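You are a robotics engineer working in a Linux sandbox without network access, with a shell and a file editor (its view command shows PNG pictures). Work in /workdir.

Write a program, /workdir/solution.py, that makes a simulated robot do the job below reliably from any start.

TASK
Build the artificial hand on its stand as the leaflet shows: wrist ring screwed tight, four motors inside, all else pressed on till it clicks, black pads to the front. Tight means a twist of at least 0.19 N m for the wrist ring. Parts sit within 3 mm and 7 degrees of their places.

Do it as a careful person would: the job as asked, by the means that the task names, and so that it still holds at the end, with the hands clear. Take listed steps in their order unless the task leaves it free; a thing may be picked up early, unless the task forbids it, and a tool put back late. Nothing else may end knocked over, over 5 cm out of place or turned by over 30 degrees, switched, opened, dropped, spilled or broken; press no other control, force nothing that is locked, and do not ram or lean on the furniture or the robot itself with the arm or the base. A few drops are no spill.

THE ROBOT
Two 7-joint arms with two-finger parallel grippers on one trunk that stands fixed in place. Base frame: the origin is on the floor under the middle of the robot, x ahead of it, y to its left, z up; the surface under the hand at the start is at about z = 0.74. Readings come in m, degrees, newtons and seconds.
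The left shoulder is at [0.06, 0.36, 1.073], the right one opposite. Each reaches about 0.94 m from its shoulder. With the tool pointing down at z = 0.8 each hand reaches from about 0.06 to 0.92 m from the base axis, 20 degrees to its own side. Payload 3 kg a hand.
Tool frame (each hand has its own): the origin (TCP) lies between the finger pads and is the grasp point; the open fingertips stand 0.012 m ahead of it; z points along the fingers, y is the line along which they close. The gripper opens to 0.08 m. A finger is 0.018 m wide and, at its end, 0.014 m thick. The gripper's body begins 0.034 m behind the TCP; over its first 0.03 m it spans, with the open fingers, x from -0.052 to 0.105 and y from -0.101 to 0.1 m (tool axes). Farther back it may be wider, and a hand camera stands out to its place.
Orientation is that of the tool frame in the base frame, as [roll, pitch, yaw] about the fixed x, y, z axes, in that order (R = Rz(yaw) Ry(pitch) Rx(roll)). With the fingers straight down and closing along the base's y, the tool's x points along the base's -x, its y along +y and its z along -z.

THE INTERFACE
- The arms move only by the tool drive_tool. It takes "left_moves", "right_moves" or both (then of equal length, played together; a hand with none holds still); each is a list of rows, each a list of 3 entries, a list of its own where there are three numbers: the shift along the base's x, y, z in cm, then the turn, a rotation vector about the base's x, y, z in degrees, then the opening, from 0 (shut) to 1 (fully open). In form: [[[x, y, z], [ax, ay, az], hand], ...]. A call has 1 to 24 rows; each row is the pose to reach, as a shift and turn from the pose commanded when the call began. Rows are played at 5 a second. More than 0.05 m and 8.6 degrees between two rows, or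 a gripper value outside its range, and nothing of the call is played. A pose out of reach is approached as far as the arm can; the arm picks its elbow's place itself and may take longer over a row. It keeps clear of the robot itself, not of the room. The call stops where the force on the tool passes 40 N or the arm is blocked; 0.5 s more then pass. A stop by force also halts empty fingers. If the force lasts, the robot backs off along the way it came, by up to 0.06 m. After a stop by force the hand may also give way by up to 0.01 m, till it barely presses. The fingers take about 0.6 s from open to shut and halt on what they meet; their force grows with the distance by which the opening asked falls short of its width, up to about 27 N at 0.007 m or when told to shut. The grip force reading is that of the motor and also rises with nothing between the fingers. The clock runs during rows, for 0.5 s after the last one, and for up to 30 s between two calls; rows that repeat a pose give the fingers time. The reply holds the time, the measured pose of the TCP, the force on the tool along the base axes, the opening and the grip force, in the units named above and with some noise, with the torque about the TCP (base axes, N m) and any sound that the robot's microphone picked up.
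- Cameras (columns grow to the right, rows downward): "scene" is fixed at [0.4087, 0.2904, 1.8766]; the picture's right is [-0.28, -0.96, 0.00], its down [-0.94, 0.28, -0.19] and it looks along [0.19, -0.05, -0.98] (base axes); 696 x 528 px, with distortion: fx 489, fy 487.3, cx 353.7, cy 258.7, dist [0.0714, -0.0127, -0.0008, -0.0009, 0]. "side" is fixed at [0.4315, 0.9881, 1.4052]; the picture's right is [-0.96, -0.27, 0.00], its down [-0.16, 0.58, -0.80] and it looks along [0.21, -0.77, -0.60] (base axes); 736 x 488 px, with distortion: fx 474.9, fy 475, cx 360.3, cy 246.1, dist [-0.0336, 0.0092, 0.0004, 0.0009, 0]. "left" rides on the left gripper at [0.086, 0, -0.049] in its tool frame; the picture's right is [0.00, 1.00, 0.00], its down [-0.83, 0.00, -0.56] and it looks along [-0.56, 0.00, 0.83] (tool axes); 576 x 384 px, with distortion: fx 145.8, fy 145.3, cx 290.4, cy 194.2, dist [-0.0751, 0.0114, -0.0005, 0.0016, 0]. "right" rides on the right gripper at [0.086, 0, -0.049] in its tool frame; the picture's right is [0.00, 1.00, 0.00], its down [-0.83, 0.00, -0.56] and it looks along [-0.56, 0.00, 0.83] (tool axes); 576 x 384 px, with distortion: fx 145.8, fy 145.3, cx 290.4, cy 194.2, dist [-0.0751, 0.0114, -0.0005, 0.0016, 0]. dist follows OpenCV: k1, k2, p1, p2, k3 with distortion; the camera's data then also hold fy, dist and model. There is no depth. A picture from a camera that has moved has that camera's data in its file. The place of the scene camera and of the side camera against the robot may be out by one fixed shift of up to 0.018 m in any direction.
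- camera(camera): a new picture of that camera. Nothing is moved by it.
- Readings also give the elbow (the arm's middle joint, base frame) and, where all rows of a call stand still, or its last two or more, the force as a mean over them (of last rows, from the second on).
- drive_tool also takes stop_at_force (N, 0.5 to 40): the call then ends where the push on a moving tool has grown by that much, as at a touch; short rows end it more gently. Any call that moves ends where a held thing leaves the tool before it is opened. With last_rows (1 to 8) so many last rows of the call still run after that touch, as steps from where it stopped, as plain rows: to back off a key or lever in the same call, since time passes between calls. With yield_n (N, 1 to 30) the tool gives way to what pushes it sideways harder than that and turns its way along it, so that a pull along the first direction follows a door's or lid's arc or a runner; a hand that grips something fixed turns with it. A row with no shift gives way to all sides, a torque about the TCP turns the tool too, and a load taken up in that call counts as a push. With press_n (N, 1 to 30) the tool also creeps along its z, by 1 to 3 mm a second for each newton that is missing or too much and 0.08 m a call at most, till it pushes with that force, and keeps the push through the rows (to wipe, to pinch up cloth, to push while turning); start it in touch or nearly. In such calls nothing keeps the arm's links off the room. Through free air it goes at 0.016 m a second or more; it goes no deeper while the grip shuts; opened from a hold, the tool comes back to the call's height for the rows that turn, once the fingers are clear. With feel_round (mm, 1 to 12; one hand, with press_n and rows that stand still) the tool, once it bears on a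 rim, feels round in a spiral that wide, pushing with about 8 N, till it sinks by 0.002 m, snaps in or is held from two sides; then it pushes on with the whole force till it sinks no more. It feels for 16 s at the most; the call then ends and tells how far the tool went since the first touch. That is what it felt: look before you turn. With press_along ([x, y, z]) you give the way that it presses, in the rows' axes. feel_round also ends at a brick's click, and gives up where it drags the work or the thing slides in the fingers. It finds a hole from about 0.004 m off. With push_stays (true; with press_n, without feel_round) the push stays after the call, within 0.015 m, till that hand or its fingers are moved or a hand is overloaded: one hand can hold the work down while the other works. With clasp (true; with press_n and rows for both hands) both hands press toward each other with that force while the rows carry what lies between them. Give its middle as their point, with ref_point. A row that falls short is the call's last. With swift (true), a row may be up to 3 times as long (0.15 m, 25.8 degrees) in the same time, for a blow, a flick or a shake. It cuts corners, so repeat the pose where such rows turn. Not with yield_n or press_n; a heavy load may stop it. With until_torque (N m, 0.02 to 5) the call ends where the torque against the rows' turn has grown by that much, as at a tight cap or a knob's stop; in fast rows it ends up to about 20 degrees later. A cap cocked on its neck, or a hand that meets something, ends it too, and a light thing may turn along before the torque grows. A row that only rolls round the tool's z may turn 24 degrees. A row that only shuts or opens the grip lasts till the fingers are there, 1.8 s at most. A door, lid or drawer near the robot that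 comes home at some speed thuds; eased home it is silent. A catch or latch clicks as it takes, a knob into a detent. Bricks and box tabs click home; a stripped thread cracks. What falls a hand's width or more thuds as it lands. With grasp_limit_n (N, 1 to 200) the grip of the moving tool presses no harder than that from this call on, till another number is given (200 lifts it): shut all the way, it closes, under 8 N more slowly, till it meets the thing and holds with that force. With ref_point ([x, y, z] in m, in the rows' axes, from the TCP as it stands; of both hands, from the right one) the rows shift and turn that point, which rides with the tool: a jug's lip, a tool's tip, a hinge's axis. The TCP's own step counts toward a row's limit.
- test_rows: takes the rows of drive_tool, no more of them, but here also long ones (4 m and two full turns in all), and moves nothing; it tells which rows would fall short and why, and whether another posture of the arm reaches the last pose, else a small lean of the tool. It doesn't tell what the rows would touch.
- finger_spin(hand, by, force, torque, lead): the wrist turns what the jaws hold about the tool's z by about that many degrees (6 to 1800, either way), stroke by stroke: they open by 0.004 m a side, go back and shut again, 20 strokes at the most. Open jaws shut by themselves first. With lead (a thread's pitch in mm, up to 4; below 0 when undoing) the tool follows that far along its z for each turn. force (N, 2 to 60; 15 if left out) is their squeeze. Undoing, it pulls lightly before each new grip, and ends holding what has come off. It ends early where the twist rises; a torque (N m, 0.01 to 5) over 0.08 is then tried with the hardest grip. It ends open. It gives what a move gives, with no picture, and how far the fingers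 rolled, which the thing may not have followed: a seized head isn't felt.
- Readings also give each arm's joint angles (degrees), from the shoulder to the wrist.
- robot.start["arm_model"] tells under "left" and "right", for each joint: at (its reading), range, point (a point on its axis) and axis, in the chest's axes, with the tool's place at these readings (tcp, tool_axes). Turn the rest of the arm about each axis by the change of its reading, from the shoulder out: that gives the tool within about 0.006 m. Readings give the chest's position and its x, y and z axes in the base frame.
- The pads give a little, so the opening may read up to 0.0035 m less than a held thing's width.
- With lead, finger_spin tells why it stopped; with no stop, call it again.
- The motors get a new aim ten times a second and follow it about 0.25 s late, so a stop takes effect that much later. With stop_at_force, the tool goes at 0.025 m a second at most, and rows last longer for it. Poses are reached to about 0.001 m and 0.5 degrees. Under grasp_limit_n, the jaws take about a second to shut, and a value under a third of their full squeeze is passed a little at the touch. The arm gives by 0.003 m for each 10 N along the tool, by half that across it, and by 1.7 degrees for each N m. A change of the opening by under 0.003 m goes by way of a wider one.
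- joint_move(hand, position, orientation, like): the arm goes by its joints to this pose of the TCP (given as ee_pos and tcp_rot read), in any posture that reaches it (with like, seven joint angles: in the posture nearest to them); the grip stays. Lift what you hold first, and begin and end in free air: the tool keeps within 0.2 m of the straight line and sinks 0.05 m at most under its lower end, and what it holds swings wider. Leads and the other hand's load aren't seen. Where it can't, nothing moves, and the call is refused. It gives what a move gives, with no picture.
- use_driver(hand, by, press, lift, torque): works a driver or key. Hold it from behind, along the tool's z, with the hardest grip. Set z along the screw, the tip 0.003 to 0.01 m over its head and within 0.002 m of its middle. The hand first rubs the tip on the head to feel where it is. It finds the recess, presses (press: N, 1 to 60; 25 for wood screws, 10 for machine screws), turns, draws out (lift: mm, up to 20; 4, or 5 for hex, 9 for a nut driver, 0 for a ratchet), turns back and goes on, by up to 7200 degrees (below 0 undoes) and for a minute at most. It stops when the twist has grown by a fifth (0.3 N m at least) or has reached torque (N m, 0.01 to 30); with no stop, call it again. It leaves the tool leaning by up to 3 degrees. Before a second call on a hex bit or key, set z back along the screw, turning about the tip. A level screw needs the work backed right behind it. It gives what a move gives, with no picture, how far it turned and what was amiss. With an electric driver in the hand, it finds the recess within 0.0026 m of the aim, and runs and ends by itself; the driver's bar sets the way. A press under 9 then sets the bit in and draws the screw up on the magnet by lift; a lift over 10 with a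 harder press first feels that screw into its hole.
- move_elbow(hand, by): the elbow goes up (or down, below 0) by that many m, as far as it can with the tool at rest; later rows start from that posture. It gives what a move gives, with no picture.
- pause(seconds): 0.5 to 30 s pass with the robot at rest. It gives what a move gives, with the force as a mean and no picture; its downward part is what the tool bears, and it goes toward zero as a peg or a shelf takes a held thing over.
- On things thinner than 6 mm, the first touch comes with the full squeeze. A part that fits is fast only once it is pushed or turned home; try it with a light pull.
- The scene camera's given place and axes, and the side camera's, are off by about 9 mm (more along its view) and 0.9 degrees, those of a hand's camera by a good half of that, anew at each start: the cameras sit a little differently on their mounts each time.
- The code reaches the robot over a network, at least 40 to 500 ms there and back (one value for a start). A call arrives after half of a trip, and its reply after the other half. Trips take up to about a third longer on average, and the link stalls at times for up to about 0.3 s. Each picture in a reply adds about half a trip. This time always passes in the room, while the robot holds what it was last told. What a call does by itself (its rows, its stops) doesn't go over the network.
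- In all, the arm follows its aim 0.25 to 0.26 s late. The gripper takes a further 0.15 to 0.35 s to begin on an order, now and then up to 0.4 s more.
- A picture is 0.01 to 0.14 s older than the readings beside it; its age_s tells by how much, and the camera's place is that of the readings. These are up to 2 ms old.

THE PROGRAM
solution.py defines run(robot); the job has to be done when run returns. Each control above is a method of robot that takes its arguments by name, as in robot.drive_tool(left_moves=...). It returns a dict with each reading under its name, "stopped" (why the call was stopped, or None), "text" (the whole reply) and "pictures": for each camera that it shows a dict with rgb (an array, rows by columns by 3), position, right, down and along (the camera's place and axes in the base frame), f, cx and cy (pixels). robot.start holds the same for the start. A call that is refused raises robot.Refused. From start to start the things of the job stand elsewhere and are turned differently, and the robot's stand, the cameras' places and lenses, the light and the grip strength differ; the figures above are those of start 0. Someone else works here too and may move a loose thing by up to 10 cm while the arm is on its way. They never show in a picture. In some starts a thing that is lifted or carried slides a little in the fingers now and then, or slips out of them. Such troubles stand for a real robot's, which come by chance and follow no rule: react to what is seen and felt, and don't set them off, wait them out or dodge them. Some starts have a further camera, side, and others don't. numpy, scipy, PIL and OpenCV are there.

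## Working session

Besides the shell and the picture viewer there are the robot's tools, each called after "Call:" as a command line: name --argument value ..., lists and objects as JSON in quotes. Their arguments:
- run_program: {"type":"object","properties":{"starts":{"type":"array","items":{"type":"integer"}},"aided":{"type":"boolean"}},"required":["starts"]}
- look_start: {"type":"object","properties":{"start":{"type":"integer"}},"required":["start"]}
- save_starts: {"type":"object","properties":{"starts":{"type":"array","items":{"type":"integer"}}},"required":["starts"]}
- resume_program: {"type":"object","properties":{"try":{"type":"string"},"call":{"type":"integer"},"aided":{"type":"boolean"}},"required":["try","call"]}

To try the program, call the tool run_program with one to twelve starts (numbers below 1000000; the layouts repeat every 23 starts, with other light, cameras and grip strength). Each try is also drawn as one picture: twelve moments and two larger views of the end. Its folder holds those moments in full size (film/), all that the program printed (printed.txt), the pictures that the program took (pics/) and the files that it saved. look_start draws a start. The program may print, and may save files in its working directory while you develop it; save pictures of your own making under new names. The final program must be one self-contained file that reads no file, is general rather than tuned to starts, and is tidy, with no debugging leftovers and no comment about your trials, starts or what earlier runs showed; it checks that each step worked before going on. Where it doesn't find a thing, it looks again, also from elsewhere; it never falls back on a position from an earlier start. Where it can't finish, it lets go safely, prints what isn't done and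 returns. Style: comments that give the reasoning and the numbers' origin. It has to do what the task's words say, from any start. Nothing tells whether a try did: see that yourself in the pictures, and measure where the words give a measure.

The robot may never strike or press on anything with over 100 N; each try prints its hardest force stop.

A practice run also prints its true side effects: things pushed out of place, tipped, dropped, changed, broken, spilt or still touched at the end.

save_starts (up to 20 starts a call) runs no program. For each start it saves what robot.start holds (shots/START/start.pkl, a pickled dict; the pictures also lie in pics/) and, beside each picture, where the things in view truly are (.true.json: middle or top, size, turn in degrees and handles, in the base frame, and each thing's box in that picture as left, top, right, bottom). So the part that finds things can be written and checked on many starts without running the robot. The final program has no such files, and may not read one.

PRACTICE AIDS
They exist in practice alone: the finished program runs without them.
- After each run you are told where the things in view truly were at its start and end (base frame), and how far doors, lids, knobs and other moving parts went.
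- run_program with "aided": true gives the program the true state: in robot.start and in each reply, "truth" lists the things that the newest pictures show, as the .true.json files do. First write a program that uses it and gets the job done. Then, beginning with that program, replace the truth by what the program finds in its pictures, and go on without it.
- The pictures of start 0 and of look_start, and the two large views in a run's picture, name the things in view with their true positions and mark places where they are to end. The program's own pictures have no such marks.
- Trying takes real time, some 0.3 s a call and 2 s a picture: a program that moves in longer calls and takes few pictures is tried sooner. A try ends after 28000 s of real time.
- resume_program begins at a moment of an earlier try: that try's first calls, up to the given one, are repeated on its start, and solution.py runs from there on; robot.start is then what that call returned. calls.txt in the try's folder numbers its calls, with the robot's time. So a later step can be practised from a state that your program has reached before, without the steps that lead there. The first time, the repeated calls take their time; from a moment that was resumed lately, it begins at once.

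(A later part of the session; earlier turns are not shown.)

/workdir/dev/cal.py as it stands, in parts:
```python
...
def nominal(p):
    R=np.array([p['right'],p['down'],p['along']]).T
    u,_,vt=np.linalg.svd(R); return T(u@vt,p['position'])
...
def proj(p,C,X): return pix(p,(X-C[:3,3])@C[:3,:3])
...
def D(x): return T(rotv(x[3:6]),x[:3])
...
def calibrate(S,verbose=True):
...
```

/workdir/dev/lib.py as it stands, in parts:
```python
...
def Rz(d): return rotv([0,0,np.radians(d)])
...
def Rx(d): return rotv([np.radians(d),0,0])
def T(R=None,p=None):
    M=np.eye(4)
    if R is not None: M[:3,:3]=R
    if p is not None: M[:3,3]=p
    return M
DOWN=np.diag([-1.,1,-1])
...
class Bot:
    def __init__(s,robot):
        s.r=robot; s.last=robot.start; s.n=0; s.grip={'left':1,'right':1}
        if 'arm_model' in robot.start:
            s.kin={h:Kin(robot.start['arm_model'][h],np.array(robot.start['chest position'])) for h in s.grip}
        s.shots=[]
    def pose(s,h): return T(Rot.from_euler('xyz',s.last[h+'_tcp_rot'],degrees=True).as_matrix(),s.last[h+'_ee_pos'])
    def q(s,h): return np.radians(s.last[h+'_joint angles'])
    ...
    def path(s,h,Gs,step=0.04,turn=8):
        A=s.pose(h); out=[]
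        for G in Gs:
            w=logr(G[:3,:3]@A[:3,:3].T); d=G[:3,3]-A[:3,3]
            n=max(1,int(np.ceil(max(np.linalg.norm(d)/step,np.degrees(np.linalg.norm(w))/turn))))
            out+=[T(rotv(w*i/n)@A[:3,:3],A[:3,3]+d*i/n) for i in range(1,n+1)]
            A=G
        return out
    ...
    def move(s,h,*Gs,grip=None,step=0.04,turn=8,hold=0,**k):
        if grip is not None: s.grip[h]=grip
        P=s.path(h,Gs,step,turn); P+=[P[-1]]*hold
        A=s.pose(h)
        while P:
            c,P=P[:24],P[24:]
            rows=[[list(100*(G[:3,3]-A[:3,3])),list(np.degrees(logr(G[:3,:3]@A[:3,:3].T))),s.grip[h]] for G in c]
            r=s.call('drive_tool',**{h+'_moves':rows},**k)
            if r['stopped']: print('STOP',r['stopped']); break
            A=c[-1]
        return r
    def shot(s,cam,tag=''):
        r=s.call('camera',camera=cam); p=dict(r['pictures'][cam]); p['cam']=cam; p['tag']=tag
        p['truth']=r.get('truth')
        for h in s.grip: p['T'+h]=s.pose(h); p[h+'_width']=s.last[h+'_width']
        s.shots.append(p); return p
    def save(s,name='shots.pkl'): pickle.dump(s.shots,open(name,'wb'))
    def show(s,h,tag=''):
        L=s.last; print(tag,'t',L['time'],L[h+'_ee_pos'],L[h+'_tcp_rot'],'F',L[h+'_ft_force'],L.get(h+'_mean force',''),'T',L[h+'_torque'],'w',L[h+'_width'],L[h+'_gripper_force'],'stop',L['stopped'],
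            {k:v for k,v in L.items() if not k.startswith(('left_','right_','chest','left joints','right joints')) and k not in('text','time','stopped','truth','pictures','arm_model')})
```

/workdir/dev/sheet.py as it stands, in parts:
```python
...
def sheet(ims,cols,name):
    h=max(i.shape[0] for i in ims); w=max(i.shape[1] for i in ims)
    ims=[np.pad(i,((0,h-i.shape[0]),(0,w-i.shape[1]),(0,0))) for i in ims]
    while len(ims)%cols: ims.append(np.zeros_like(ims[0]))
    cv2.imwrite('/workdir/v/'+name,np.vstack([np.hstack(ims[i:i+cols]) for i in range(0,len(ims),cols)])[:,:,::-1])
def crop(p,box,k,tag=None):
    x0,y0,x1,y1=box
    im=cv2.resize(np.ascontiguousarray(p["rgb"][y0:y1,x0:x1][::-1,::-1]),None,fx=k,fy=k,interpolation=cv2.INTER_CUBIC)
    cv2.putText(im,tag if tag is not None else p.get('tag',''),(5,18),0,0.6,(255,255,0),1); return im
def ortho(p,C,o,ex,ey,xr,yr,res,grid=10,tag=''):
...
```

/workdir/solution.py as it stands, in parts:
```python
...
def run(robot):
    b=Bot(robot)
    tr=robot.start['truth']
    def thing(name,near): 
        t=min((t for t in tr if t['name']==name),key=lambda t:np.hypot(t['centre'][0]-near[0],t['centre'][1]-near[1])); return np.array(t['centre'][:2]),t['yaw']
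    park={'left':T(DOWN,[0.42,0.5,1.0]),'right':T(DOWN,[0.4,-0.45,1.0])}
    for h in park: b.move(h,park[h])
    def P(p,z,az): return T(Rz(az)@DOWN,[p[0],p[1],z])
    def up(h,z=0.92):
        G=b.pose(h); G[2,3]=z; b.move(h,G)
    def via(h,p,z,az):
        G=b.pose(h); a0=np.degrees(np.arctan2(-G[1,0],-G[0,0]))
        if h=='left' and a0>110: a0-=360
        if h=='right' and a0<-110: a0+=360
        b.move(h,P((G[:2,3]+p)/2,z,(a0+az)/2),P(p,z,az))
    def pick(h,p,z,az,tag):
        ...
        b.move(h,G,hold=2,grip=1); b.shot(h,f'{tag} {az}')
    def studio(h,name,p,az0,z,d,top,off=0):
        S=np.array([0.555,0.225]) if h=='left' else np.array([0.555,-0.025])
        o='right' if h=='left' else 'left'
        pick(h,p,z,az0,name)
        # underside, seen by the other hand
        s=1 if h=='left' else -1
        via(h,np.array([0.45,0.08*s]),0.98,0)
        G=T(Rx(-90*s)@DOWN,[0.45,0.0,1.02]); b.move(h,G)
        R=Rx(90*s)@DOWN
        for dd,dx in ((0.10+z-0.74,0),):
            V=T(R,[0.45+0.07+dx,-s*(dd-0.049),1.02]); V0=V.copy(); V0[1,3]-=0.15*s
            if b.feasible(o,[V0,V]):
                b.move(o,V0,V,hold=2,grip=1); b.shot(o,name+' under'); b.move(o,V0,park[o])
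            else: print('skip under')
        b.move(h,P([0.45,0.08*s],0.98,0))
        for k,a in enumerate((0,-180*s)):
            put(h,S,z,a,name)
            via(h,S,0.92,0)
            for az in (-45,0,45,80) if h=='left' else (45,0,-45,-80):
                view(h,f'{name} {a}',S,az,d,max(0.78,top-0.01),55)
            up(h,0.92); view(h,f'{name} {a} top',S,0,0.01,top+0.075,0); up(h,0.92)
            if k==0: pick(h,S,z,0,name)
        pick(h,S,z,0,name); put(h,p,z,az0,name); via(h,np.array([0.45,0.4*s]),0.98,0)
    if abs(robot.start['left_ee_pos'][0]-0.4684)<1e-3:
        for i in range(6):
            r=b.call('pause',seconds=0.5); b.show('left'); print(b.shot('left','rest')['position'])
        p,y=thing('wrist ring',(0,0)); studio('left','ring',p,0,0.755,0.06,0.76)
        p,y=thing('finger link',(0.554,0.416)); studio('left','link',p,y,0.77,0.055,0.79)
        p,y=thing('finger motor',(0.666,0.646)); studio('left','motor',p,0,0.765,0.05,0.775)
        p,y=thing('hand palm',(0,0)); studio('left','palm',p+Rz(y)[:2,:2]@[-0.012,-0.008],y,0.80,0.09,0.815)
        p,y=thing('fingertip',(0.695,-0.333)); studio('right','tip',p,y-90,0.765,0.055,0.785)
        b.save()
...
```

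Call:
run_program --starts '[0,3]' --aided true

```text
start 0: the program ran to its end; ended at 607 s after 306 calls; force stops 0; side effects: none; picture: runs/005_start0/film.png
truly, at the start (base frame, m): finger motor middle [0.666, 0.646, 0.757], turned 47.0 degrees; finger motor middle [0.748, 0.421, 0.759], turned -95.0 degrees; finger motor middle [0.743, 0.375, 0.759], turned -95.0 degrees; finger motor middle [0.739, 0.33, 0.759], turned -95.0 degrees; wrist ring middle [0.591, 0.129, 0.75], turned 103.0 degrees; hand palm middle [0.725, 0.206, 0.777], turned -7.0 degrees; knuckle bar middle [0.875, 0.088, 0.758], turned 126.0 degrees; finger link middle [0.68, 0.325, 0.765], turned 144.0 degrees; fingertip middle [0.79, 0.016, 0.762], turned 99.0 degrees; finger link middle [0.554, 0.416, 0.765], turned 73.0 degrees; fingertip middle [0.821, -0.131, 0.762], turned 142.0 degrees; finger link middle [0.599, 0.53, 0.775], turned 177.0 degrees; fingertip middle [0.695, -0.333, 0.762], turned 138.0 degrees; finger link middle [0.559, 0.586, 0.765], turned -44.0 degrees; fingertip middle [0.923, -0.207, 0.762], turned -72.0 degrees; thumb link middle [0.842, 0.352, 0.762], turned -148.0 degrees
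truly, at the end (base frame, m): finger motor middle [0.67, 0.646, 0.757], turned -132.0 degrees; finger motor middle [0.748, 0.421, 0.759], turned -95.0 degrees; finger motor middle [0.743, 0.375, 0.759], turned -95.0 degrees; finger motor middle [0.739, 0.33, 0.759], turned -95.0 degrees; wrist ring middle [0.591, 0.122, 0.75], turned -81.0 degrees; hand palm middle [0.61, 0.181, 0.767], turned -28.0 degrees; knuckle bar middle [0.875, 0.088, 0.758], turned 126.0 degrees; finger link middle [0.68, 0.325, 0.765], turned 144.0 degrees; fingertip middle [0.79, 0.016, 0.762], turned 99.0 degrees; finger link middle [0.554, 0.415, 0.765], turned -107.0 degrees; fingertip middle [0.821, -0.131, 0.762], turned 142.0 degrees; finger link middle [0.599, 0.53, 0.775], turned 177.0 degrees; fingertip middle [0.695, -0.332, 0.762], turned -42.0 degrees; finger link middle [0.559, 0.586, 0.765], turned -44.0 degrees; fingertip middle [0.923, -0.207, 0.762], turned -72.0 degrees; thumb link middle [0.842, 0.352, 0.762], turned -148.0 degrees
 w 0.0386 25.7 stop None {}
palm put t 390.3 [0.5548, 0.2256, 0.8009] [179.9, 0.1, -0.3] F [-0.2, 0.2, 2.9]  T [0.03, 0.02, 0.01] w 0.0384 25.5 stop None {}
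skip palm -180 0
skip palm -180 45
skip palm -180 80
palm down t 414.4 [0.5552, 0.225, 0.7987] [-179.8, -0.3, 179.9] F [-0.5, 0.1, -0.5] [0.14, 0.12, -0.43] T [0.01, 0.02, 0.0] w 0.0596 0.2 stop None {}
palm shut t 416.2 [0.5549, 0.2246, 0.8] [179.9, 0.4, 179.9] F [0.7, 0.2, 0.7] [0.08, 0.13, 0.04] T [-0.01, -0.02, 0.02] w 0.0002 18.7 stop None {}
palm up t 417.9 [0.5554, 0.2261, 0.9207] [179.9, 0.2, -180.0] F [-0.9, -0.7, -0.3]  T [-0.03, 0.04, -0.05] w 0.0002 19.2 stop None {}
palm put t 423.2 [0.7121, 0.1989, 0.8005] [180.0, 0.0, 173.0] F [-0.2, -1.4, -0.7]  T [0.0, 0.01, 0.02] w 0.0002 19.5 stop None {}
tip down t 436.1 [0.6943, -0.3327, 0.7654] [179.9, 0.1, -132.2] F [-0.3, 0.4, 0.3] [-0.02, -0.27, -0.14] T [-0.01, 0.01, -0.01] w 0.0601 0.0 stop None {}
tip shut t 438.1 [0.695, -0.334, 0.7652] [179.9, 0.1, -131.7] F [-0.1, -0.5, 0.2] [-0.02, 0.12, 0.19] T [0.01, -0.02, 0.0] w 0.017 27.5 stop None {}
tip up t 439.9 [0.695, -0.3333, 0.9198] [179.9, 0.0, -131.7] F [0.0, 0.7, -0.7]  T [0.0, 0.0, -0.02] w 0.017 26.6 stop None {}
tip put t 464.5 [0.5542, -0.0249, 0.7652] [-180.0, -0.2, -179.7] F [-0.2, 0.1, 1.0]  T [0.02, 0.01, -0.02] w 0.0167 27.1 stop None {}
skip tip 0 45
tip down t 490.5 [0.5552, -0.025, 0.7649] [-179.8, 0.1, -179.9] F [-0.5, -0.1, -0.1] [0.43, 0.31, 0.18] T [-0.01, 0.01, 0.0] w 0.0598 0.0 stop None {}
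tip shut t 492.3 [0.5547, -0.0259, 0.7654] [180.0, -0.1, -179.9] F [0.3, -0.4, 0.7] [0.16, 0.08, -0.03] T [0.01, 0.01, 0.0] w 0.017 26.8 stop None {}
tip up t 494.1 [0.5551, -0.0261, 0.9197] [179.7, -0.4, -180.0] F [0.3, -0.5, -1.5]  T [0.03, 0.02, 0.01] w 0.017 27.4 stop None {}
tip put t 503.8 [0.5558, -0.0251, 0.7654] [179.9, 0.2, 0.1] F [0.0, -0.3, 0.7]  T [0.04, -0.02, 0.05] w 0.017 27.1 stop None {}
skip tip 180 45
tip down t 534.3 [0.5556, -0.0246, 0.7647] [179.8, -0.1, 179.7] F [0.2, -0.3, -0.4] [-0.12, 0.42, -0.38] T [0.01, -0.01, -0.03] w 0.0598 0.1 stop None {}
tip shut t 536.1 [0.554, -0.0249, 0.7651] [-179.7, 0.2, -179.9] F [0.0, -0.2, 0.0] [-0.08, 0.25, -0.05] T [-0.03, 0.03, 0.02] w 0.0166 27.0 stop None {}
tip up t 537.7 [0.5553, -0.0253, 0.9204] [-179.7, 0.2, -179.8] F [0.1, 0.2, 0.2]  T [-0.07, 0.01, -0.01] w 0.0166 26.4 stop None {}
tip put t 544.7 [0.6944, -0.3318, 0.7653] [-179.7, -0.2, -132.1] F [-0.1, 0.6, 0.0]  T [-0.02, -0.01, 0.01] w 0.0166 27.2 stop None {}

start 3: the program ran to its end; ended at 495 s after 310 calls; force stops 3, the hardest at 56 N; side effects: none; picture: runs/005_start3/film.png
truly, at the start (base frame, m): finger motor middle [0.766, 0.574, 0.759], turned -90.0 degrees; finger motor middle [0.766, 0.528, 0.759], turned -90.0 degrees; finger motor middle [0.765, 0.482, 0.759], turned -90.0 degrees; finger motor middle [0.714, 0.386, 0.757], turned 126.0 degrees; wrist ring middle [0.706, 0.317, 0.75], turned 99.0 degrees; hand palm middle [0.816, 0.223, 0.777], turned 152.0 degrees; knuckle bar middle [0.643, 0.134, 0.758], turned 51.0 degrees; finger link middle [0.631, 0.318, 0.765], turned -101.0 degrees; fingertip middle [0.703, -0.299, 0.762], turned -142.0 degrees; finger link middle [0.927, 0.318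, 0.765], turned -105.0 degrees; fingertip middle [0.846, -0.113, 0.762], turned -39.0 degrees; finger link middle [0.77, 0.646, 0.75], turned -1.0 degrees; fingertip middle [0.634, 0.025, 0.762], turned -132.0 degrees; finger link middle [0.703, 0.528, 0.765], turned -122.0 degrees; fingertip middle [0.757, -0.184, 0.762], turned -67.0 degrees; thumb link middle [0.698, 0.653, 0.762], turned -124.0 degrees
truly, at the end (base frame, m): finger motor middle [0.765, 0.574, 0.759], turned -91.0 degrees; finger motor middle [0.765, 0.529, 0.759], turned -97.0 degrees; finger motor middle [0.765, 0.483, 0.759], turned -90.0 degrees; finger motor middle [0.714, 0.386, 0.757], turned 126.0 degrees; wrist ring middle [0.705, 0.317, 0.75], turned -82.0 degrees; hand palm middle [0.816, 0.223, 0.777], turned 152.0 degrees; knuckle bar middle [0.643, 0.134, 0.758], turned 51.0 degrees; finger link middle [0.631, 0.317, 0.765], turned 79.0 degrees; fingertip middle [0.703, -0.299, 0.762], turned -142.0 degrees; finger link middle [0.927, 0.318, 0.765], turned -105.0 degrees; fingertip middle [0.846, -0.113, 0.762], turned -39.0 degrees; finger link middle [0.77, 0.646, 0.75], turned -1.0 degrees; fingertip middle [0.634, 0.025, 0.762], turned -132.0 degrees; finger link middle [0.703, 0.528, 0.765], turned -122.0 degrees; fingertip middle [0.757, -0.184, 0.762], turned -67.0 degrees; thumb link middle [0.698, 0.653, 0.762], turned -124.0 degrees
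roached as far as the arm can': 'row 1 (row 1: joint 2, 7 at its end (1 is at the shoulder); short by 0.017 m and 7.0 degrees)', 'stops so far': '3, the hardest at 56 N'}
tip shut t 370.9 [0.6118, -0.3439, 0.918] [-179.8, -0.2, 17.1] F [0.5, 0.4, 0.2]  T [-0.01, 0.02, 0.01] w 0.0 27.6 stop None {'right hand out of reach, approached as far as the arm can': 'row 1 (row 1: joint 2, 7 at its end (1 is at the shoulder); short by 0.021 m and 8.0 degrees)', 'stops so far': '3, the hardest at 56 N'}
tip up t 371.7 [0.6112, -0.3434, 0.92] [-179.8, -0.1, 17.1] F [-0.5, -0.7, 0.3]  T [-0.03, 0.04, 0.0] w 0.0 27.0 stop None {'stops so far': '3, the hardest at 56 N'}
tip put t 396.9 [0.5567, -0.0258, 0.7625] [-179.8, 0.1, -179.7] F [0.0, 0.4, 0.1]  T [0.01, 0.0, 0.03] w 0.0 27.0 stop None {'stops so far': '3, the hardest at 56 N'}
skip tip 0 45
skip tip 0 -45
skip tip 0 -80
tip down t 414.7 [0.554, -0.0262, 0.7637] [-179.9, -0.2, -179.9] F [-0.3, 0.4, -0.1] [-0.27, 0.14, -0.54] T [0.01, 0.04, 0.0] w 0.0602 0.1 stop None {'stops so far': '3, the hardest at 56 N'}
tip shut t 416.3 [0.5552, -0.0246, 0.7648] [179.8, 0.2, 179.6] F [0.3, 0.4, 0.0] [-0.08, 0.07, 0.06] T [0.02, 0.0, -0.01] w 0.0 25.6 stop None {'stops so far': '3, the hardest at 56 N'}
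tip up t 417.6 [0.5548, -0.0236, 0.9197] [179.8, 0.3, 179.6] F [0.9, 0.3, -1.2]  T [-0.02, -0.01, 0.02] w 0.0 25.8 stop None {'stops so far': '3, the hardest at 56 N'}
tip put t 426.0 [0.5557, -0.0246, 0.7645] [-180.0, 0.1, 0.0] F [-0.8, 0.2, -0.4]  T [-0.01, 0.0, 0.03] w 0.0 26.0 stop None {'stops so far': '3, the hardest at 56 N'}
skip tip 180 -45
skip tip 180 -80
tip down t 448.0 [0.5549, -0.0227, 0.7654] [-179.9, 0.1, -180.0] F [-0.3, -0.3, -0.2] [0.05, 0.25, 0.07] T [0.02, -0.01, 0.01] w 0.0598 0.1 stop None {'stops so far': '3, the hardest at 56 N'}
tip shut t 449.6 [0.5552, -0.0249, 0.7653] [-180.0, 0.1, -179.9] F [-0.1, 0.0, -0.1] [-0.07, -0.06, -0.06] T [0.01, -0.02, -0.03] w 0.0001 26.8 stop None {'stops so far': '3, the hardest at 56 N'}
tip up t 450.9 [0.5552, -0.0253, 0.9194] [-179.8, 0.0, -179.9] F [0.2, 0.5, 0.2]  T [-0.04, 0.06, -0.03] w 0.0001 26.7 stop None {'stops so far': '3, the hardest at 56 N'}
tip put t 459.6 [0.6463, -0.1942, 0.9212] [179.9, -0.3, 36.9] F [-0.5, 0.1, -0.3]  T [0.01, 0.04, 0.03] w 0.0001 26.4 stop None {'right hand out of reach, approached as far as the arm can': 'row 1 (row 1: the arm would meet the other arm; short by 0.004 m and 2.0 degrees)', 'stops so far': '3, the hardest at 56 N'}
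```

```bash
cd /workdir; cut -c1-200 runs/005_start0/printed.txt | grep -v -e ' up t' -e ' down t' | head -60; python3 - <<'E'
import sys; sys.path.insert(0,'dev')
from sheet import *
from cal import *
S=pickle.load(open('runs/005_start0/shots.pkl','rb'))
print([(i,p['tag']) for i,p in enumerate(S) if 'under' in p['tag'] or 'top' in p['tag']])
xl=calibrate([p for p in S if p['cam']=='left' and p['tag']=='cal'])
xr=calibrate([p for p in S if p['cam']=='right' and p['tag']=='cal']); np.save('dev/x0right.npy',xr)
sheet([crop(p,(0,0,576,384),1) for p in S if 'under' in p['tag']]+[crop(p,(0,0,576,384),1) for p in S if 'held' in p['tag']][::3][:4],3,'a.png')
E
```

```text
 t 5.8 [0.4193, 0.5001, 1.0006] [-180.0, 0.0, 180.0] F [0.9, 0.1, -0.8] [0.31, -0.19, 0.14] T [-0.01, 0.01, 0.03] w 0.08 0.0 stop None {}
[0.3337 0.4999 1.0488]
 t 7.6 [0.4193, 0.5001, 1.0006] [-180.0, 0.0, 180.0] F [-0.5, 0.8, -0.4] [0.11, -0.03, 0.12] T [-0.02, 0.02, -0.01] w 0.08 0.0 stop None {}
[0.3337 0.4999 1.0488]
 t 9.3 [0.4193, 0.5001, 1.0006] [-180.0, 0.0, 180.0] F [0.1, -0.2, 0.2] [-0.02, 0.02, 0.07] T [0.0, 0.01, 0.0] w 0.08 0.0 stop None {}
[0.3337 0.4999 1.0488]
 t 11.1 [0.4193, 0.5001, 1.0006] [-180.0, 0.0, 180.0] F [1.0, 0.1, 1.1] [-0.12, -0.2, -0.1] T [-0.01, 0.0, 0.0] w 0.08 0.0 stop None {}
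[0.3337 0.4999 1.0488]
 t 12.9 [0.4193, 0.5001, 1.0006] [-180.0, 0.0, 180.0] F [-0.2, -0.1, 0.5] [0.1, -0.01, -0.26] T [0.0, -0.03, -0.02] w 0.08 0.1 stop None {}
[0.3337 0.4999 1.0488]
 t 15.0 [0.4193, 0.5001, 1.0006] [-180.0, 0.0, 180.0] F [0.6, -0.2, -0.7] [0.02, -0.14, -0.32] T [0.03, 0.0, 0.01] w 0.08 0.2 stop None {}
[0.3337 0.4999 1.0488]
ring shut t 25.1 [0.5909, 0.1283, 0.7553] [180.0, 0.0, 180.0] F [-1.6, 0.9, 3.1] [-0.45, 0.79, 2.64] T [-0.01, -0.03, -0.03] w 0.0454 27.0 stop None {}
ring put t 50.4 [0.5557, 0.2256, 0.7553] [180.0, 0.2, 179.9] F [-0.6, -0.5, 0.0]  T [0.0, 0.04, 0.0] w 0.0454 26.5 stop None {}
skip ring 0 -45
skip ring 0 0
skip ring 0 45
skip ring 0 80
ring shut t 67.4 [0.5545, 0.2251, 0.7549] [180.0, 0.0, -179.9] F [-0.6, -0.7, 0.0] [0.01, -0.15, -0.08] T [0.03, -0.01, 0.03] w 0.0456 26.7 stop None {}
ring put t 78.9 [0.555, 0.2251, 0.7556] [179.8, 0.1, -0.2] F [-0.3, 0.5, -0.9]  T [0.01, -0.03, -0.02] w 0.0453 26.0 stop None {}
skip ring -180 -45
skip ring -180 0
skip ring -180 45
skip ring -180 80
ring shut t 101.4 [0.5552, 0.2252, 0.7548] [-179.9, 0.2, 179.6] F [0.2, 0.4, 0.7] [0.0, 0.05, 0.25] T [-0.03, 0.0, -0.01] w 0.0452 27.3 stop None {}
ring put t 108.8 [0.5918, 0.1299, 0.7568] [179.9, -0.3, -179.9] F [0.4, 0.1, -0.4]  T [0.0, 0.05, -0.01] w 0.0452 26.5 stop None {}
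link shut t 124.8 [0.5541, 0.4164, 0.7696] [179.7, -0.1, -107.0] F [-0.5, -0.2, 1.1] [0.3, 0.09, 0.3] T [-0.01, -0.01, 0.02] w 0.019 26.8 stop None {}
link put t 152.2 [0.5557, 0.2255, 0.7696] [179.9, 0.0, 180.0] F [0.6, 0.6, -0.1]  T [0.01, 0.0, 0.0] w 0.019 27.1 stop None {}
skip link 0 -45
skip link 0 0
skip link 0 45
skip link 0 80
link shut t 169.2 [0.5544, 0.2255, 0.7701] [179.9, 0.3, -179.8] F [0.0, 0.3, -0.5] [0.06, 0.19, 0.35] T [-0.01, 0.02, -0.03] w 0.0194 26.7 stop None {}
link put t 180.7 [0.5545, 0.2246, 0.7703] [-179.9, 0.1, 0.0] F [0.2, -0.6, -0.1]  T [0.02, 0.0, 0.03] w 0.0194 27.1 stop None {}
skip link -180 -45
skip link -180 0
skip link -180 45
skip link -180 80
link shut t 202.5 [0.555, 0.2257, 0.7702] [179.6, 0.1, 180.0] F [0.2, -0.6, 0.1] [0.12, -0.05, -0.06] T [-0.02, -0.05, 0.0] w 0.0193 26.9 stop None {}
link put t 211.1 [0.5552, 0.4162, 0.7702] [-180.0, 0.1, -106.8] F [-0.8, 0.7, 1.7]  T [0.06, 0.02, 0.0] w 0.0193 27.3 stop None {}
motor shut t 226.2 [0.6666, 0.6457, 0.7652] [-180.0, -0.1, 179.9] F [-0.1, -0.8, 0.4] [0.28, 0.26, -0.3] T [0.02, -0.05, 0.01] w 0.0114 27.0 stop None {}
motor put t 254.4 [0.5545, 0.2246, 0.7652] [-179.6, -0.1, -180.0] F [-0.5, -0.1, 1.9]  T [0.03, -0.01, -0.02] w 0.0114 27.1 stop None {}
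skip motor 0 -45
skip motor 0 0
skip motor 0 45
skip motor 0 80
motor shut t 272.4 [0.5558, 0.2252, 0.7648] [-180.0, 0.0, -180.0] F [0.2, -0.2, -0.1] [-0.03, -0.14, 0.07] T [-0.03, 0.01, 0.0] w 0.0116 27.4 stop None {}
motor put t 283.8 [0.5553, 0.2242, 0.7647] [179.7, 0.1, -0.3] F [-0.1, 0.6, 1.8]  T [0.02, -0.02, -0.02] w 0.0116 26.4 stop None {}
skip motor -180 -45
skip motor -180 0
skip motor -180 45
skip motor -180 80
motor shut t 306.2 [0.554, 0.2249, 0.7647] [-179.9, 0.0, -179.8] F [0.5, 0.6, -0.3] [0.06, -0.15, -0.24] T [0.01, -0.02, 0.02] w 0.0113 26.9 stop None {}
motor put t 315.2 [0.6665, 0.6466, 0.7648] [-179.9, 0.1, -180.0] F [0.0, -0.4, 1.2]  T [0.03, -0.03, 0.0] w 0.0113 27.1 stop None {}
palm shut t 330.3 [0.7117, 0.1989, 0.8014] [-179.7, 0.0, 172.8] F [-0.5, -0.5, 1.8] [-0.06, -0.68, 1.84] T [-0.03, -0.01, 0.0] w 0.0389 27.3 stop None {}
palm put t 355.8 [0.5556, 0.2245, 0.802] [179.8, 0.0, 180.0] F [-0.7, 0.7, 4.1]  T [0.03, -0.03, 0.03] w 0.0378 27.2 stop None {}
skip palm 0 0
skip palm 0 45
skip palm 0 80
palm shut t 379.3 [0.5561, 0.224, 0.8007] [179.9, 0.2, 179.9] F [0.3, -0.6, 3.5] [-0.3, -0.41, 2.32] T [-0.05, 0.0, 0.02] w 0.0394 26.2 stop None {}
[(7, 'ring under'), (8, 'ring 0 top 0'), (10, 'ring -180 top 0'), (13, 'link under'), (14, 'link 0 top 0'), (16, 'link -180 top 0'), (19, 'motor under'), (20, 'motor 0 top 0'), (22, 'motor -180 top 0'), (25, 'palm under'), (27, 'palm 0 top 0'), (30, 'palm -180 top 0'), (33, 'tip under'), (37, 'tip 0 top 0'), (42, 'tip 180 top 0')]
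251 med 0.44435007562879186 t mm [ 6.11  3.38 -1.29] r deg [-0.288  0.909  0.37 ] sd [0.416 0.76  0.553 0.086 0.101 0.08 ]
237 med 1.0059125643444622 t mm [3.42 7.28 8.33] r deg [ 0.78  -0.822  0.995] sd [0.38  1.057 0.908 0.086 0.112 0.115]
```

View /workdir/v/a.png

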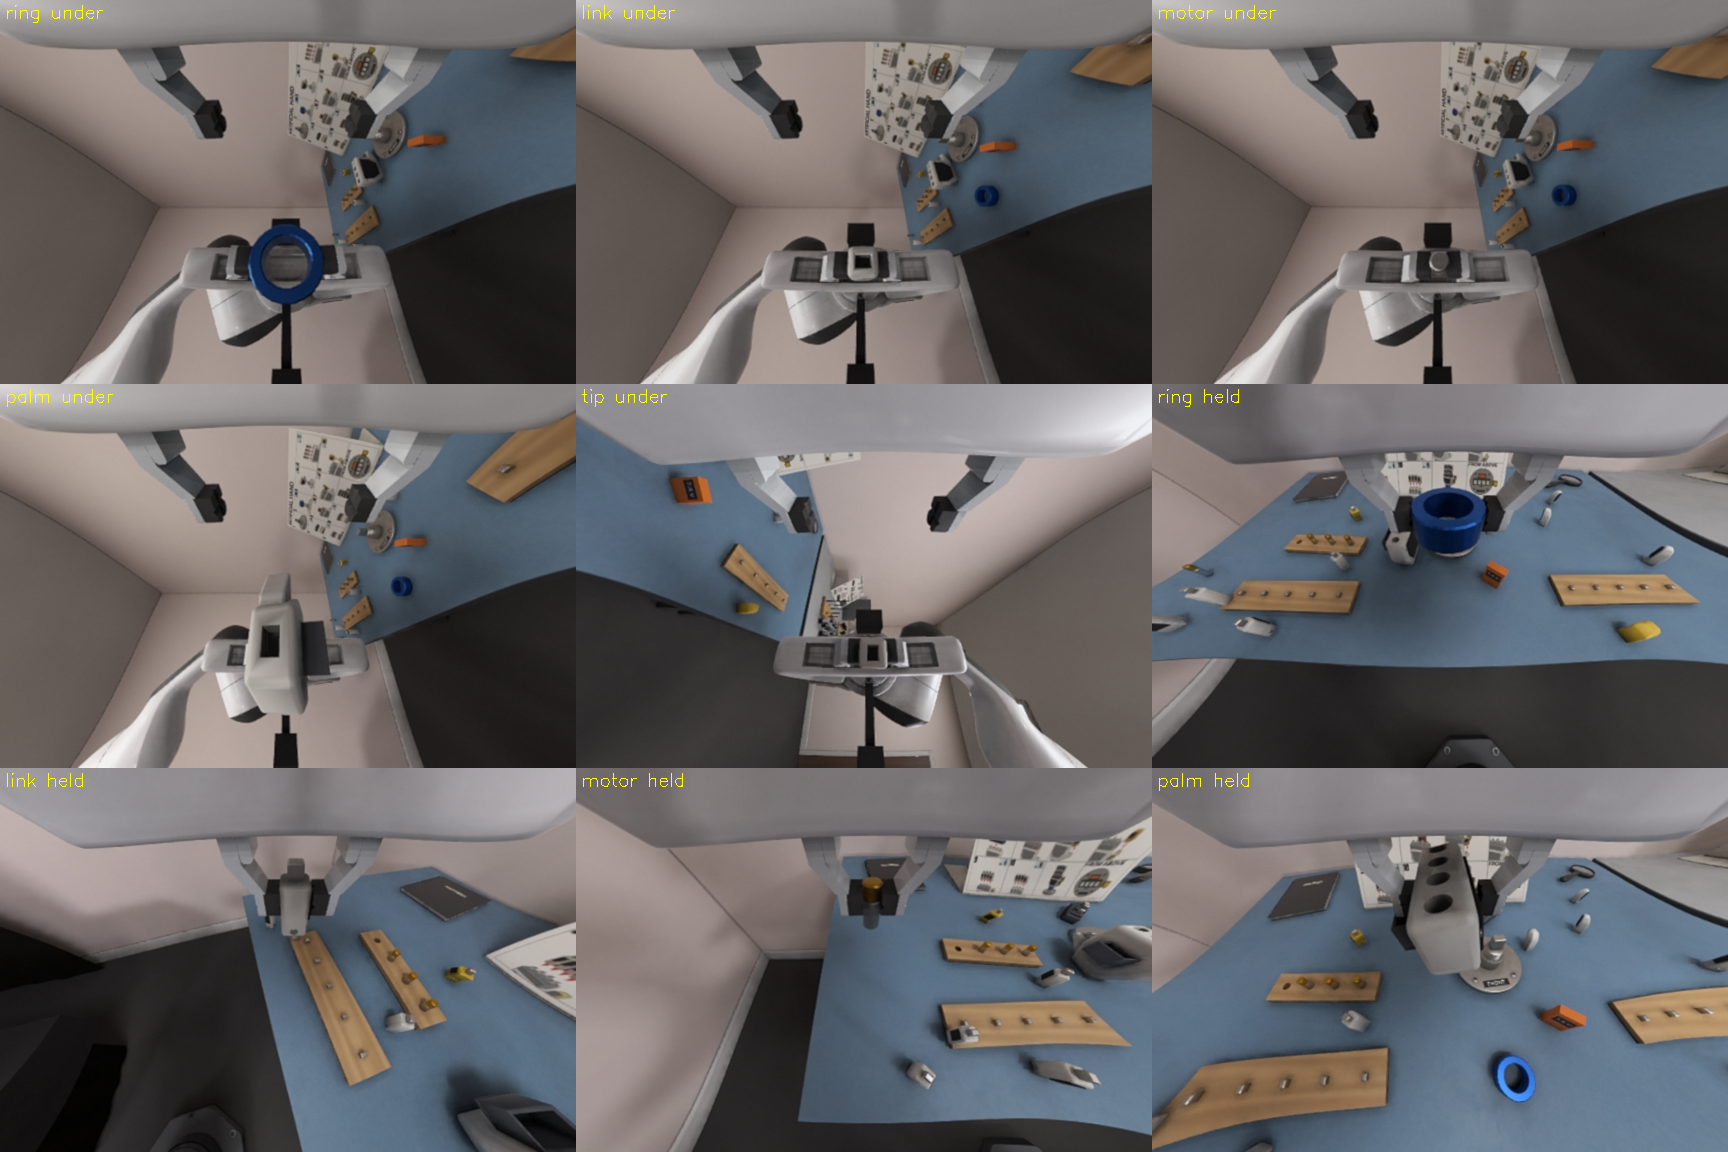

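```bash
cd /workdir; python3 - <<'E'
import sys; sys.path.insert(0,'dev')
from sheet import *
from cal import *
S=pickle.load(open('runs/005_start0/shots.pkl','rb'))
ims=[]
for p in S:
    if p['tag'].startswith('tip ') and 'held' not in p['tag'] and 'under' not in p['tag']:
        C=nominal(p)@D(np.load('dev/x0right.npy')); u,v=proj(p,C,np.array([0.555,-0.025,0.765])).astype(int)
        ims.append(crop(p,(u-50,v-60,u+50,v+60),4))
sheet(ims,4,'a.png')
ims=[crop(S[7],(245,75,335,165),5),crop(S[13],(260,95,320,155),7.5),crop(S[19],(260,95,320,155),7.5),crop(S[25],(230,45,380,200),3),crop(S[33],(255,85,315,145),7.5)]
sheet(ims,5,'b.png')
E
```

```text
(no output)
```

View /workdir/v/a.png

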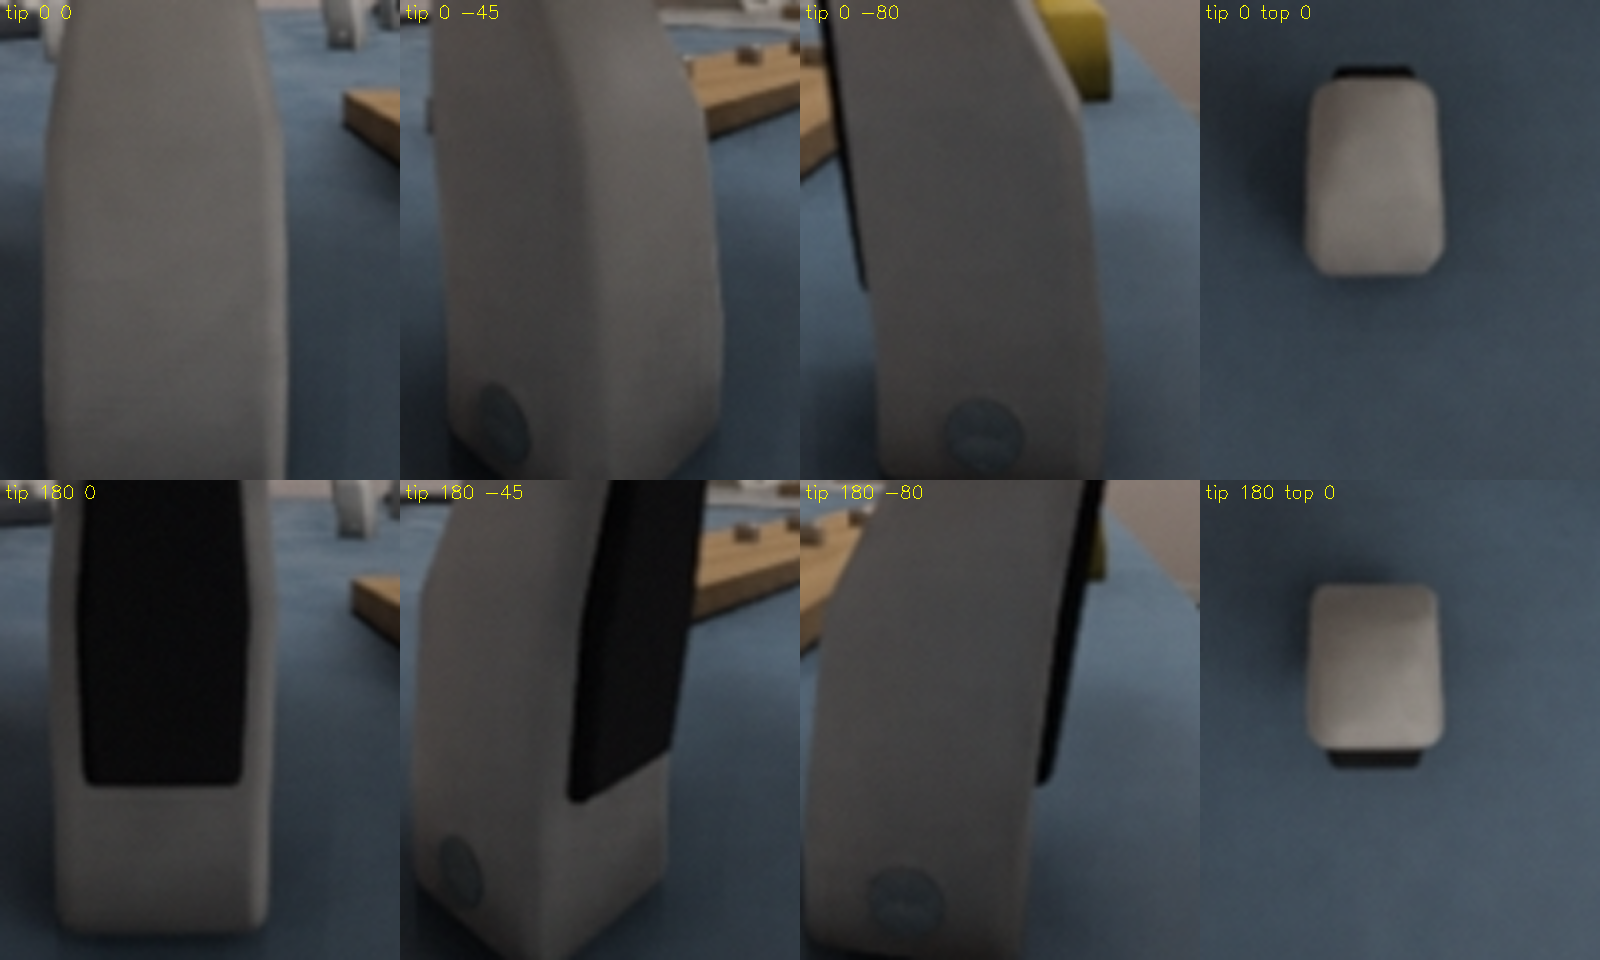

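View /workdir/v/b.png

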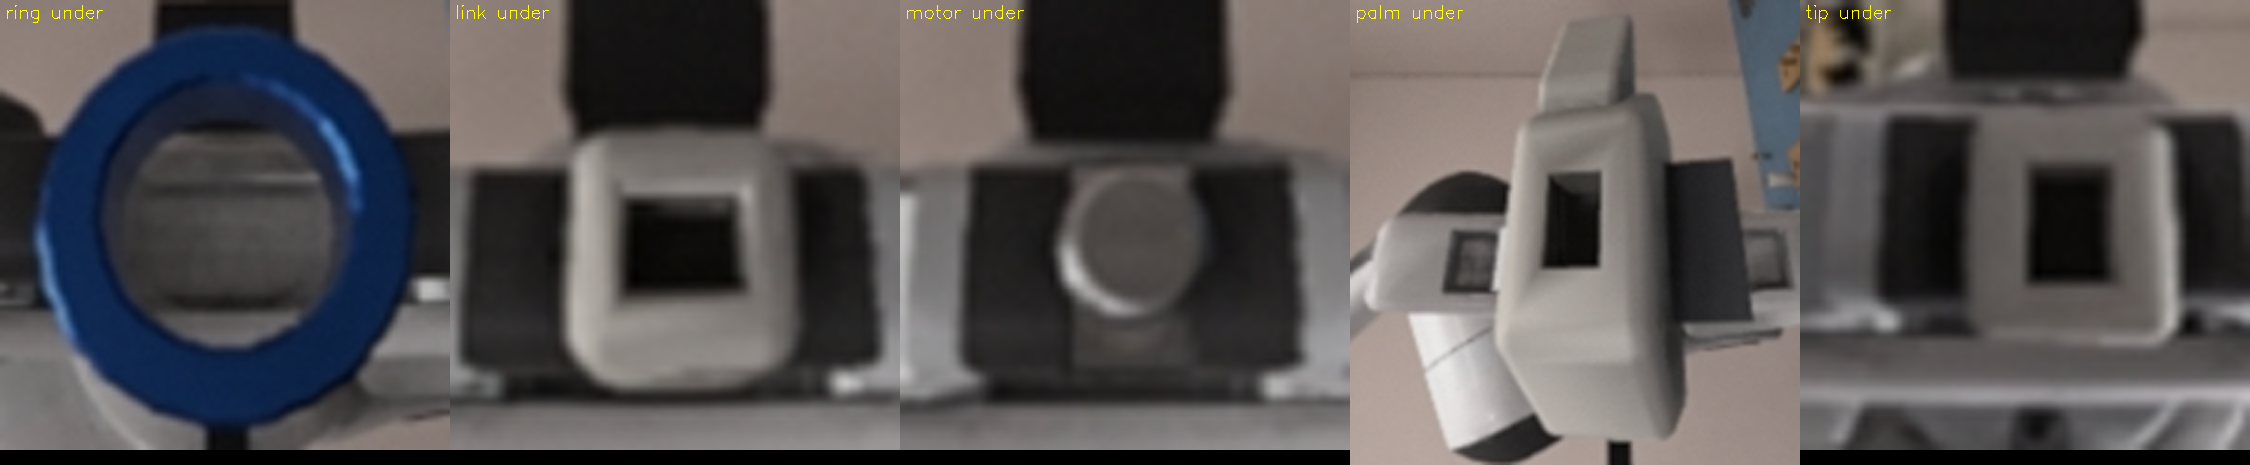

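```bash
cd /workdir; python3 - <<'E'
import sys; sys.path.insert(0,'dev')
from sheet import *
from cal import *
S=pickle.load(open('runs/005_start0/shots.pkl','rb'))
X={'left':np.load('dev/x0left.npy'),'right':np.load('dev/x0right.npy')}
ims=[]
cal=[p for p in S if p['tag']=='cal']
for p in [cal[i] for i in (0,1,4,7)]:
    ims.append(ortho(p,nominal(p)@D(X[p['cam']]),[0.647,0.04,0.78],[0,-1,0],[1,0,0],(-50,50),(-50,50),0.22,10,p['cam']))
for p in [S[37],S[42],cal[9],cal[10]]:
    ims.append(ortho(p,nominal(p)@D(X[p['cam']]),[0.548,-0.165,0.74],[0,-1,0],[1,0,0],(-50,50),(-50,50),0.22,10,p['cam']))
sheet(ims,4,'a.png')
E
```

```text
(no output)
```

View /workdir/v/a.png

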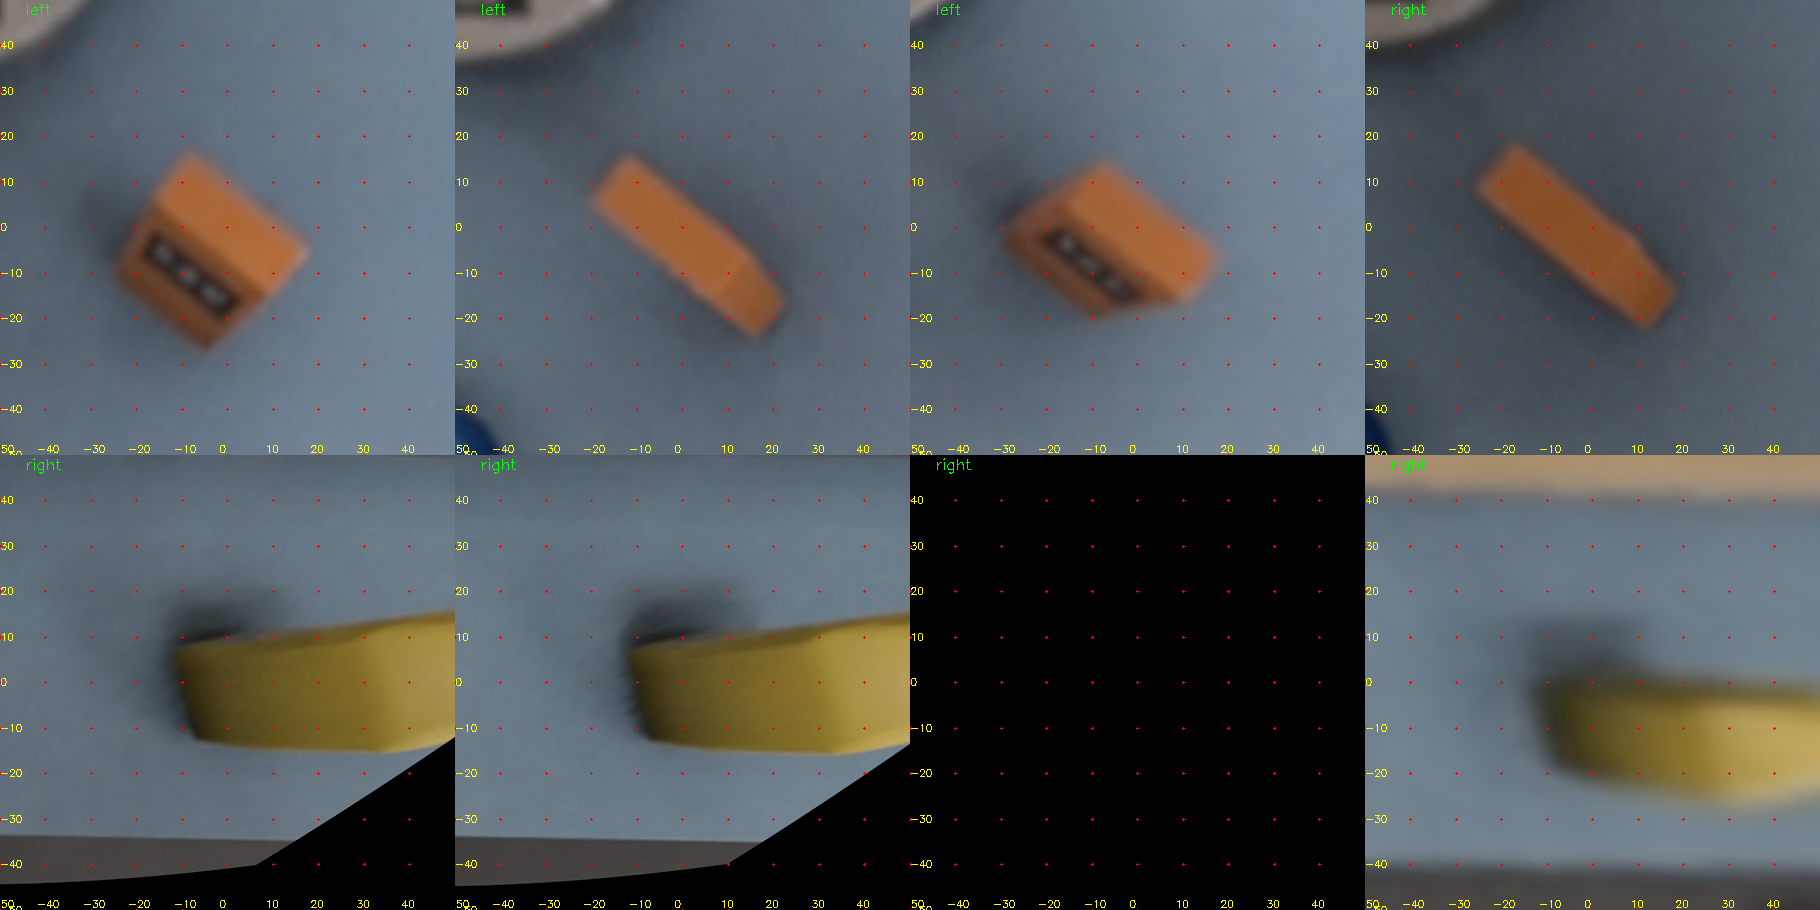

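```bash
cd /workdir; python3 - <<'E'
s=open('dev/lib.py').read()
s=s.replace("        s.shots=[]\n","        s.shots=[]; s.cmd={h:s.pose(h) for h in s.grip}\n")
s=s.replace("        A=s.pose(h); out=[]","        A=s.cmd[h]; out=[]")
s=s.replace("        A=s.pose(h)\n        while P:","        A=s.cmd[h]\n        while P:")
s=s.replace("            if r['stopped']: print('STOP',r['stopped']); break\n            A=c[-1]","            if r['stopped'] or any('out of reach' in x for x in r): print('STOP',r['stopped'],[x for x in r if 'out of reach' in x]); s.cmd[h]=s.pose(h); break\n            A=s.cmd[h]=c[-1]")
s=s.replace("p[h+'_width']=","p['C'+h]=s.cmd[h]; p[h+'_width']=")
s=s.replace("print(tag,'t',L['time'],L[h+'_ee_pos'],","print(tag,'t',L['time'],L[h+'_ee_pos'],'err',np.round(1e3*(s.pose(h)-s.cmd[h])[:3,3],1),")
open('dev/lib.py','w').write(s)
s=open('solution.py').read()
s=s.replace("S=np.array([0.555,0.225]) if h=='left' else np.array([0.555,-0.025])","S=np.array([0.555,-0.025])")
s=s.replace("G=b.pose(h); G[2,3]=z","G=b.cmd[h].copy(); G[2,3]=z").replace("G=b.pose(h); a0","G=b.cmd[h]; a0")
s=s.replace("def studio(h,name,p,az0,z,d,top,off=0):","def studio(h,name,p,az0,z,d,top,under=True,turns=(0,180)):")
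s=s.replace("        via(h,np.array([0.45,0.08*s]),0.98,0)\n        G=T(Rx(-90*s)@DOWN,[0.45,0.0,1.02]); b.move(h,G)\n","        via(h,np.array([0.45,0.08*s]),0.98,0)\n        if under: b.move(h,T(Rx(-90*s)@DOWN,[0.45,0.0,1.02]))\n")
s=s.replace("for dd,dx in ((0.10+z-0.74,0),):","for dd,dx in ((0.10+z-0.74,0),)*under:")
s=s.replace("for k,a in enumerate((0,-180*s)):","for k,a in enumerate(turns):\n            a=-s*a")
s=s.replace("for az in (-45,0,45,80) if h=='left' else (45,0,-45,-80):","for az in (-80,-45,0,30) if h=='left' else (-80,-45,0,30):")
s=s.replace("max(0.78,top-0.01),55)","max(0.785,top-0.01),50)")
s=s.replace("if k==0: pick","if k<len(turns)-1: pick")
a=s.index("    if abs(robot.start"); e=s.index("    for h in park:\n        for az,t")
s=s[:a]+"""    if thing('wrist ring',(0,0))[0][0]<0.6:
        studio('left','batt',np.array([0.647,0.041]),51,0.772,0.07,0.785,False)
        p,y=thing('wrist ring',(0,0)); studio('left','ring',p,0,0.755,0.07,0.76,False,(0,))
        p,y=thing('finger link',(0.554,0.416)); studio('left','link',p,y,0.77,0.065,0.79,False)
        p,y=thing('finger motor',(0.666,0.646)); studio('left','motor',p,0,0.765,0.06,0.775,False,(0,))
        studio('right','ttip',np.array([0.548,-0.166]),13,0.765,0.065,0.785)
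        p,y=thing('hand palm',(0,0)); studio('left','palm',p+Rz(y)[:2,:2]@[-0.011,-0.009],y,0.808,0.10,0.81,False)
        b.save()
    else:
        p,y=thing('knuckle bar',(0,0)); studio('left','bar',p,y,0.757,0.085,0.78)
        p,y=thing('thumb link',(0,0)); studio('left','tlink',p,y,0.765,0.065,0.785)
        b.save()
"""+s[e:]
s=s.replace("    for h in park:\n        for az,t,x,y in ((0,0,0.65,0.1),(50,10,0.65,0.05),(-50,10,0.65,0.15),(0,25,0.7,0.0),(-80,0,0.62,0.05),(80,0,0.62,0.05)):",
"    for h in park:\n        for az,t,x,y in ((0,0,0.7,0.1),(0,-12,0.65,0.06),(30,10,0.7,0.1),(-30,10,0.72,0.1),(0,25,0.76,0.08),(25,25,0.76,0.12),(-25,25,0.76,0.04),(0,25,0.76,0.0),(-60,0,0.66,0.05),(60,0,0.66,0.05)):")
open('solution.py','w').write(s)
E
```

```text
(no output)
```

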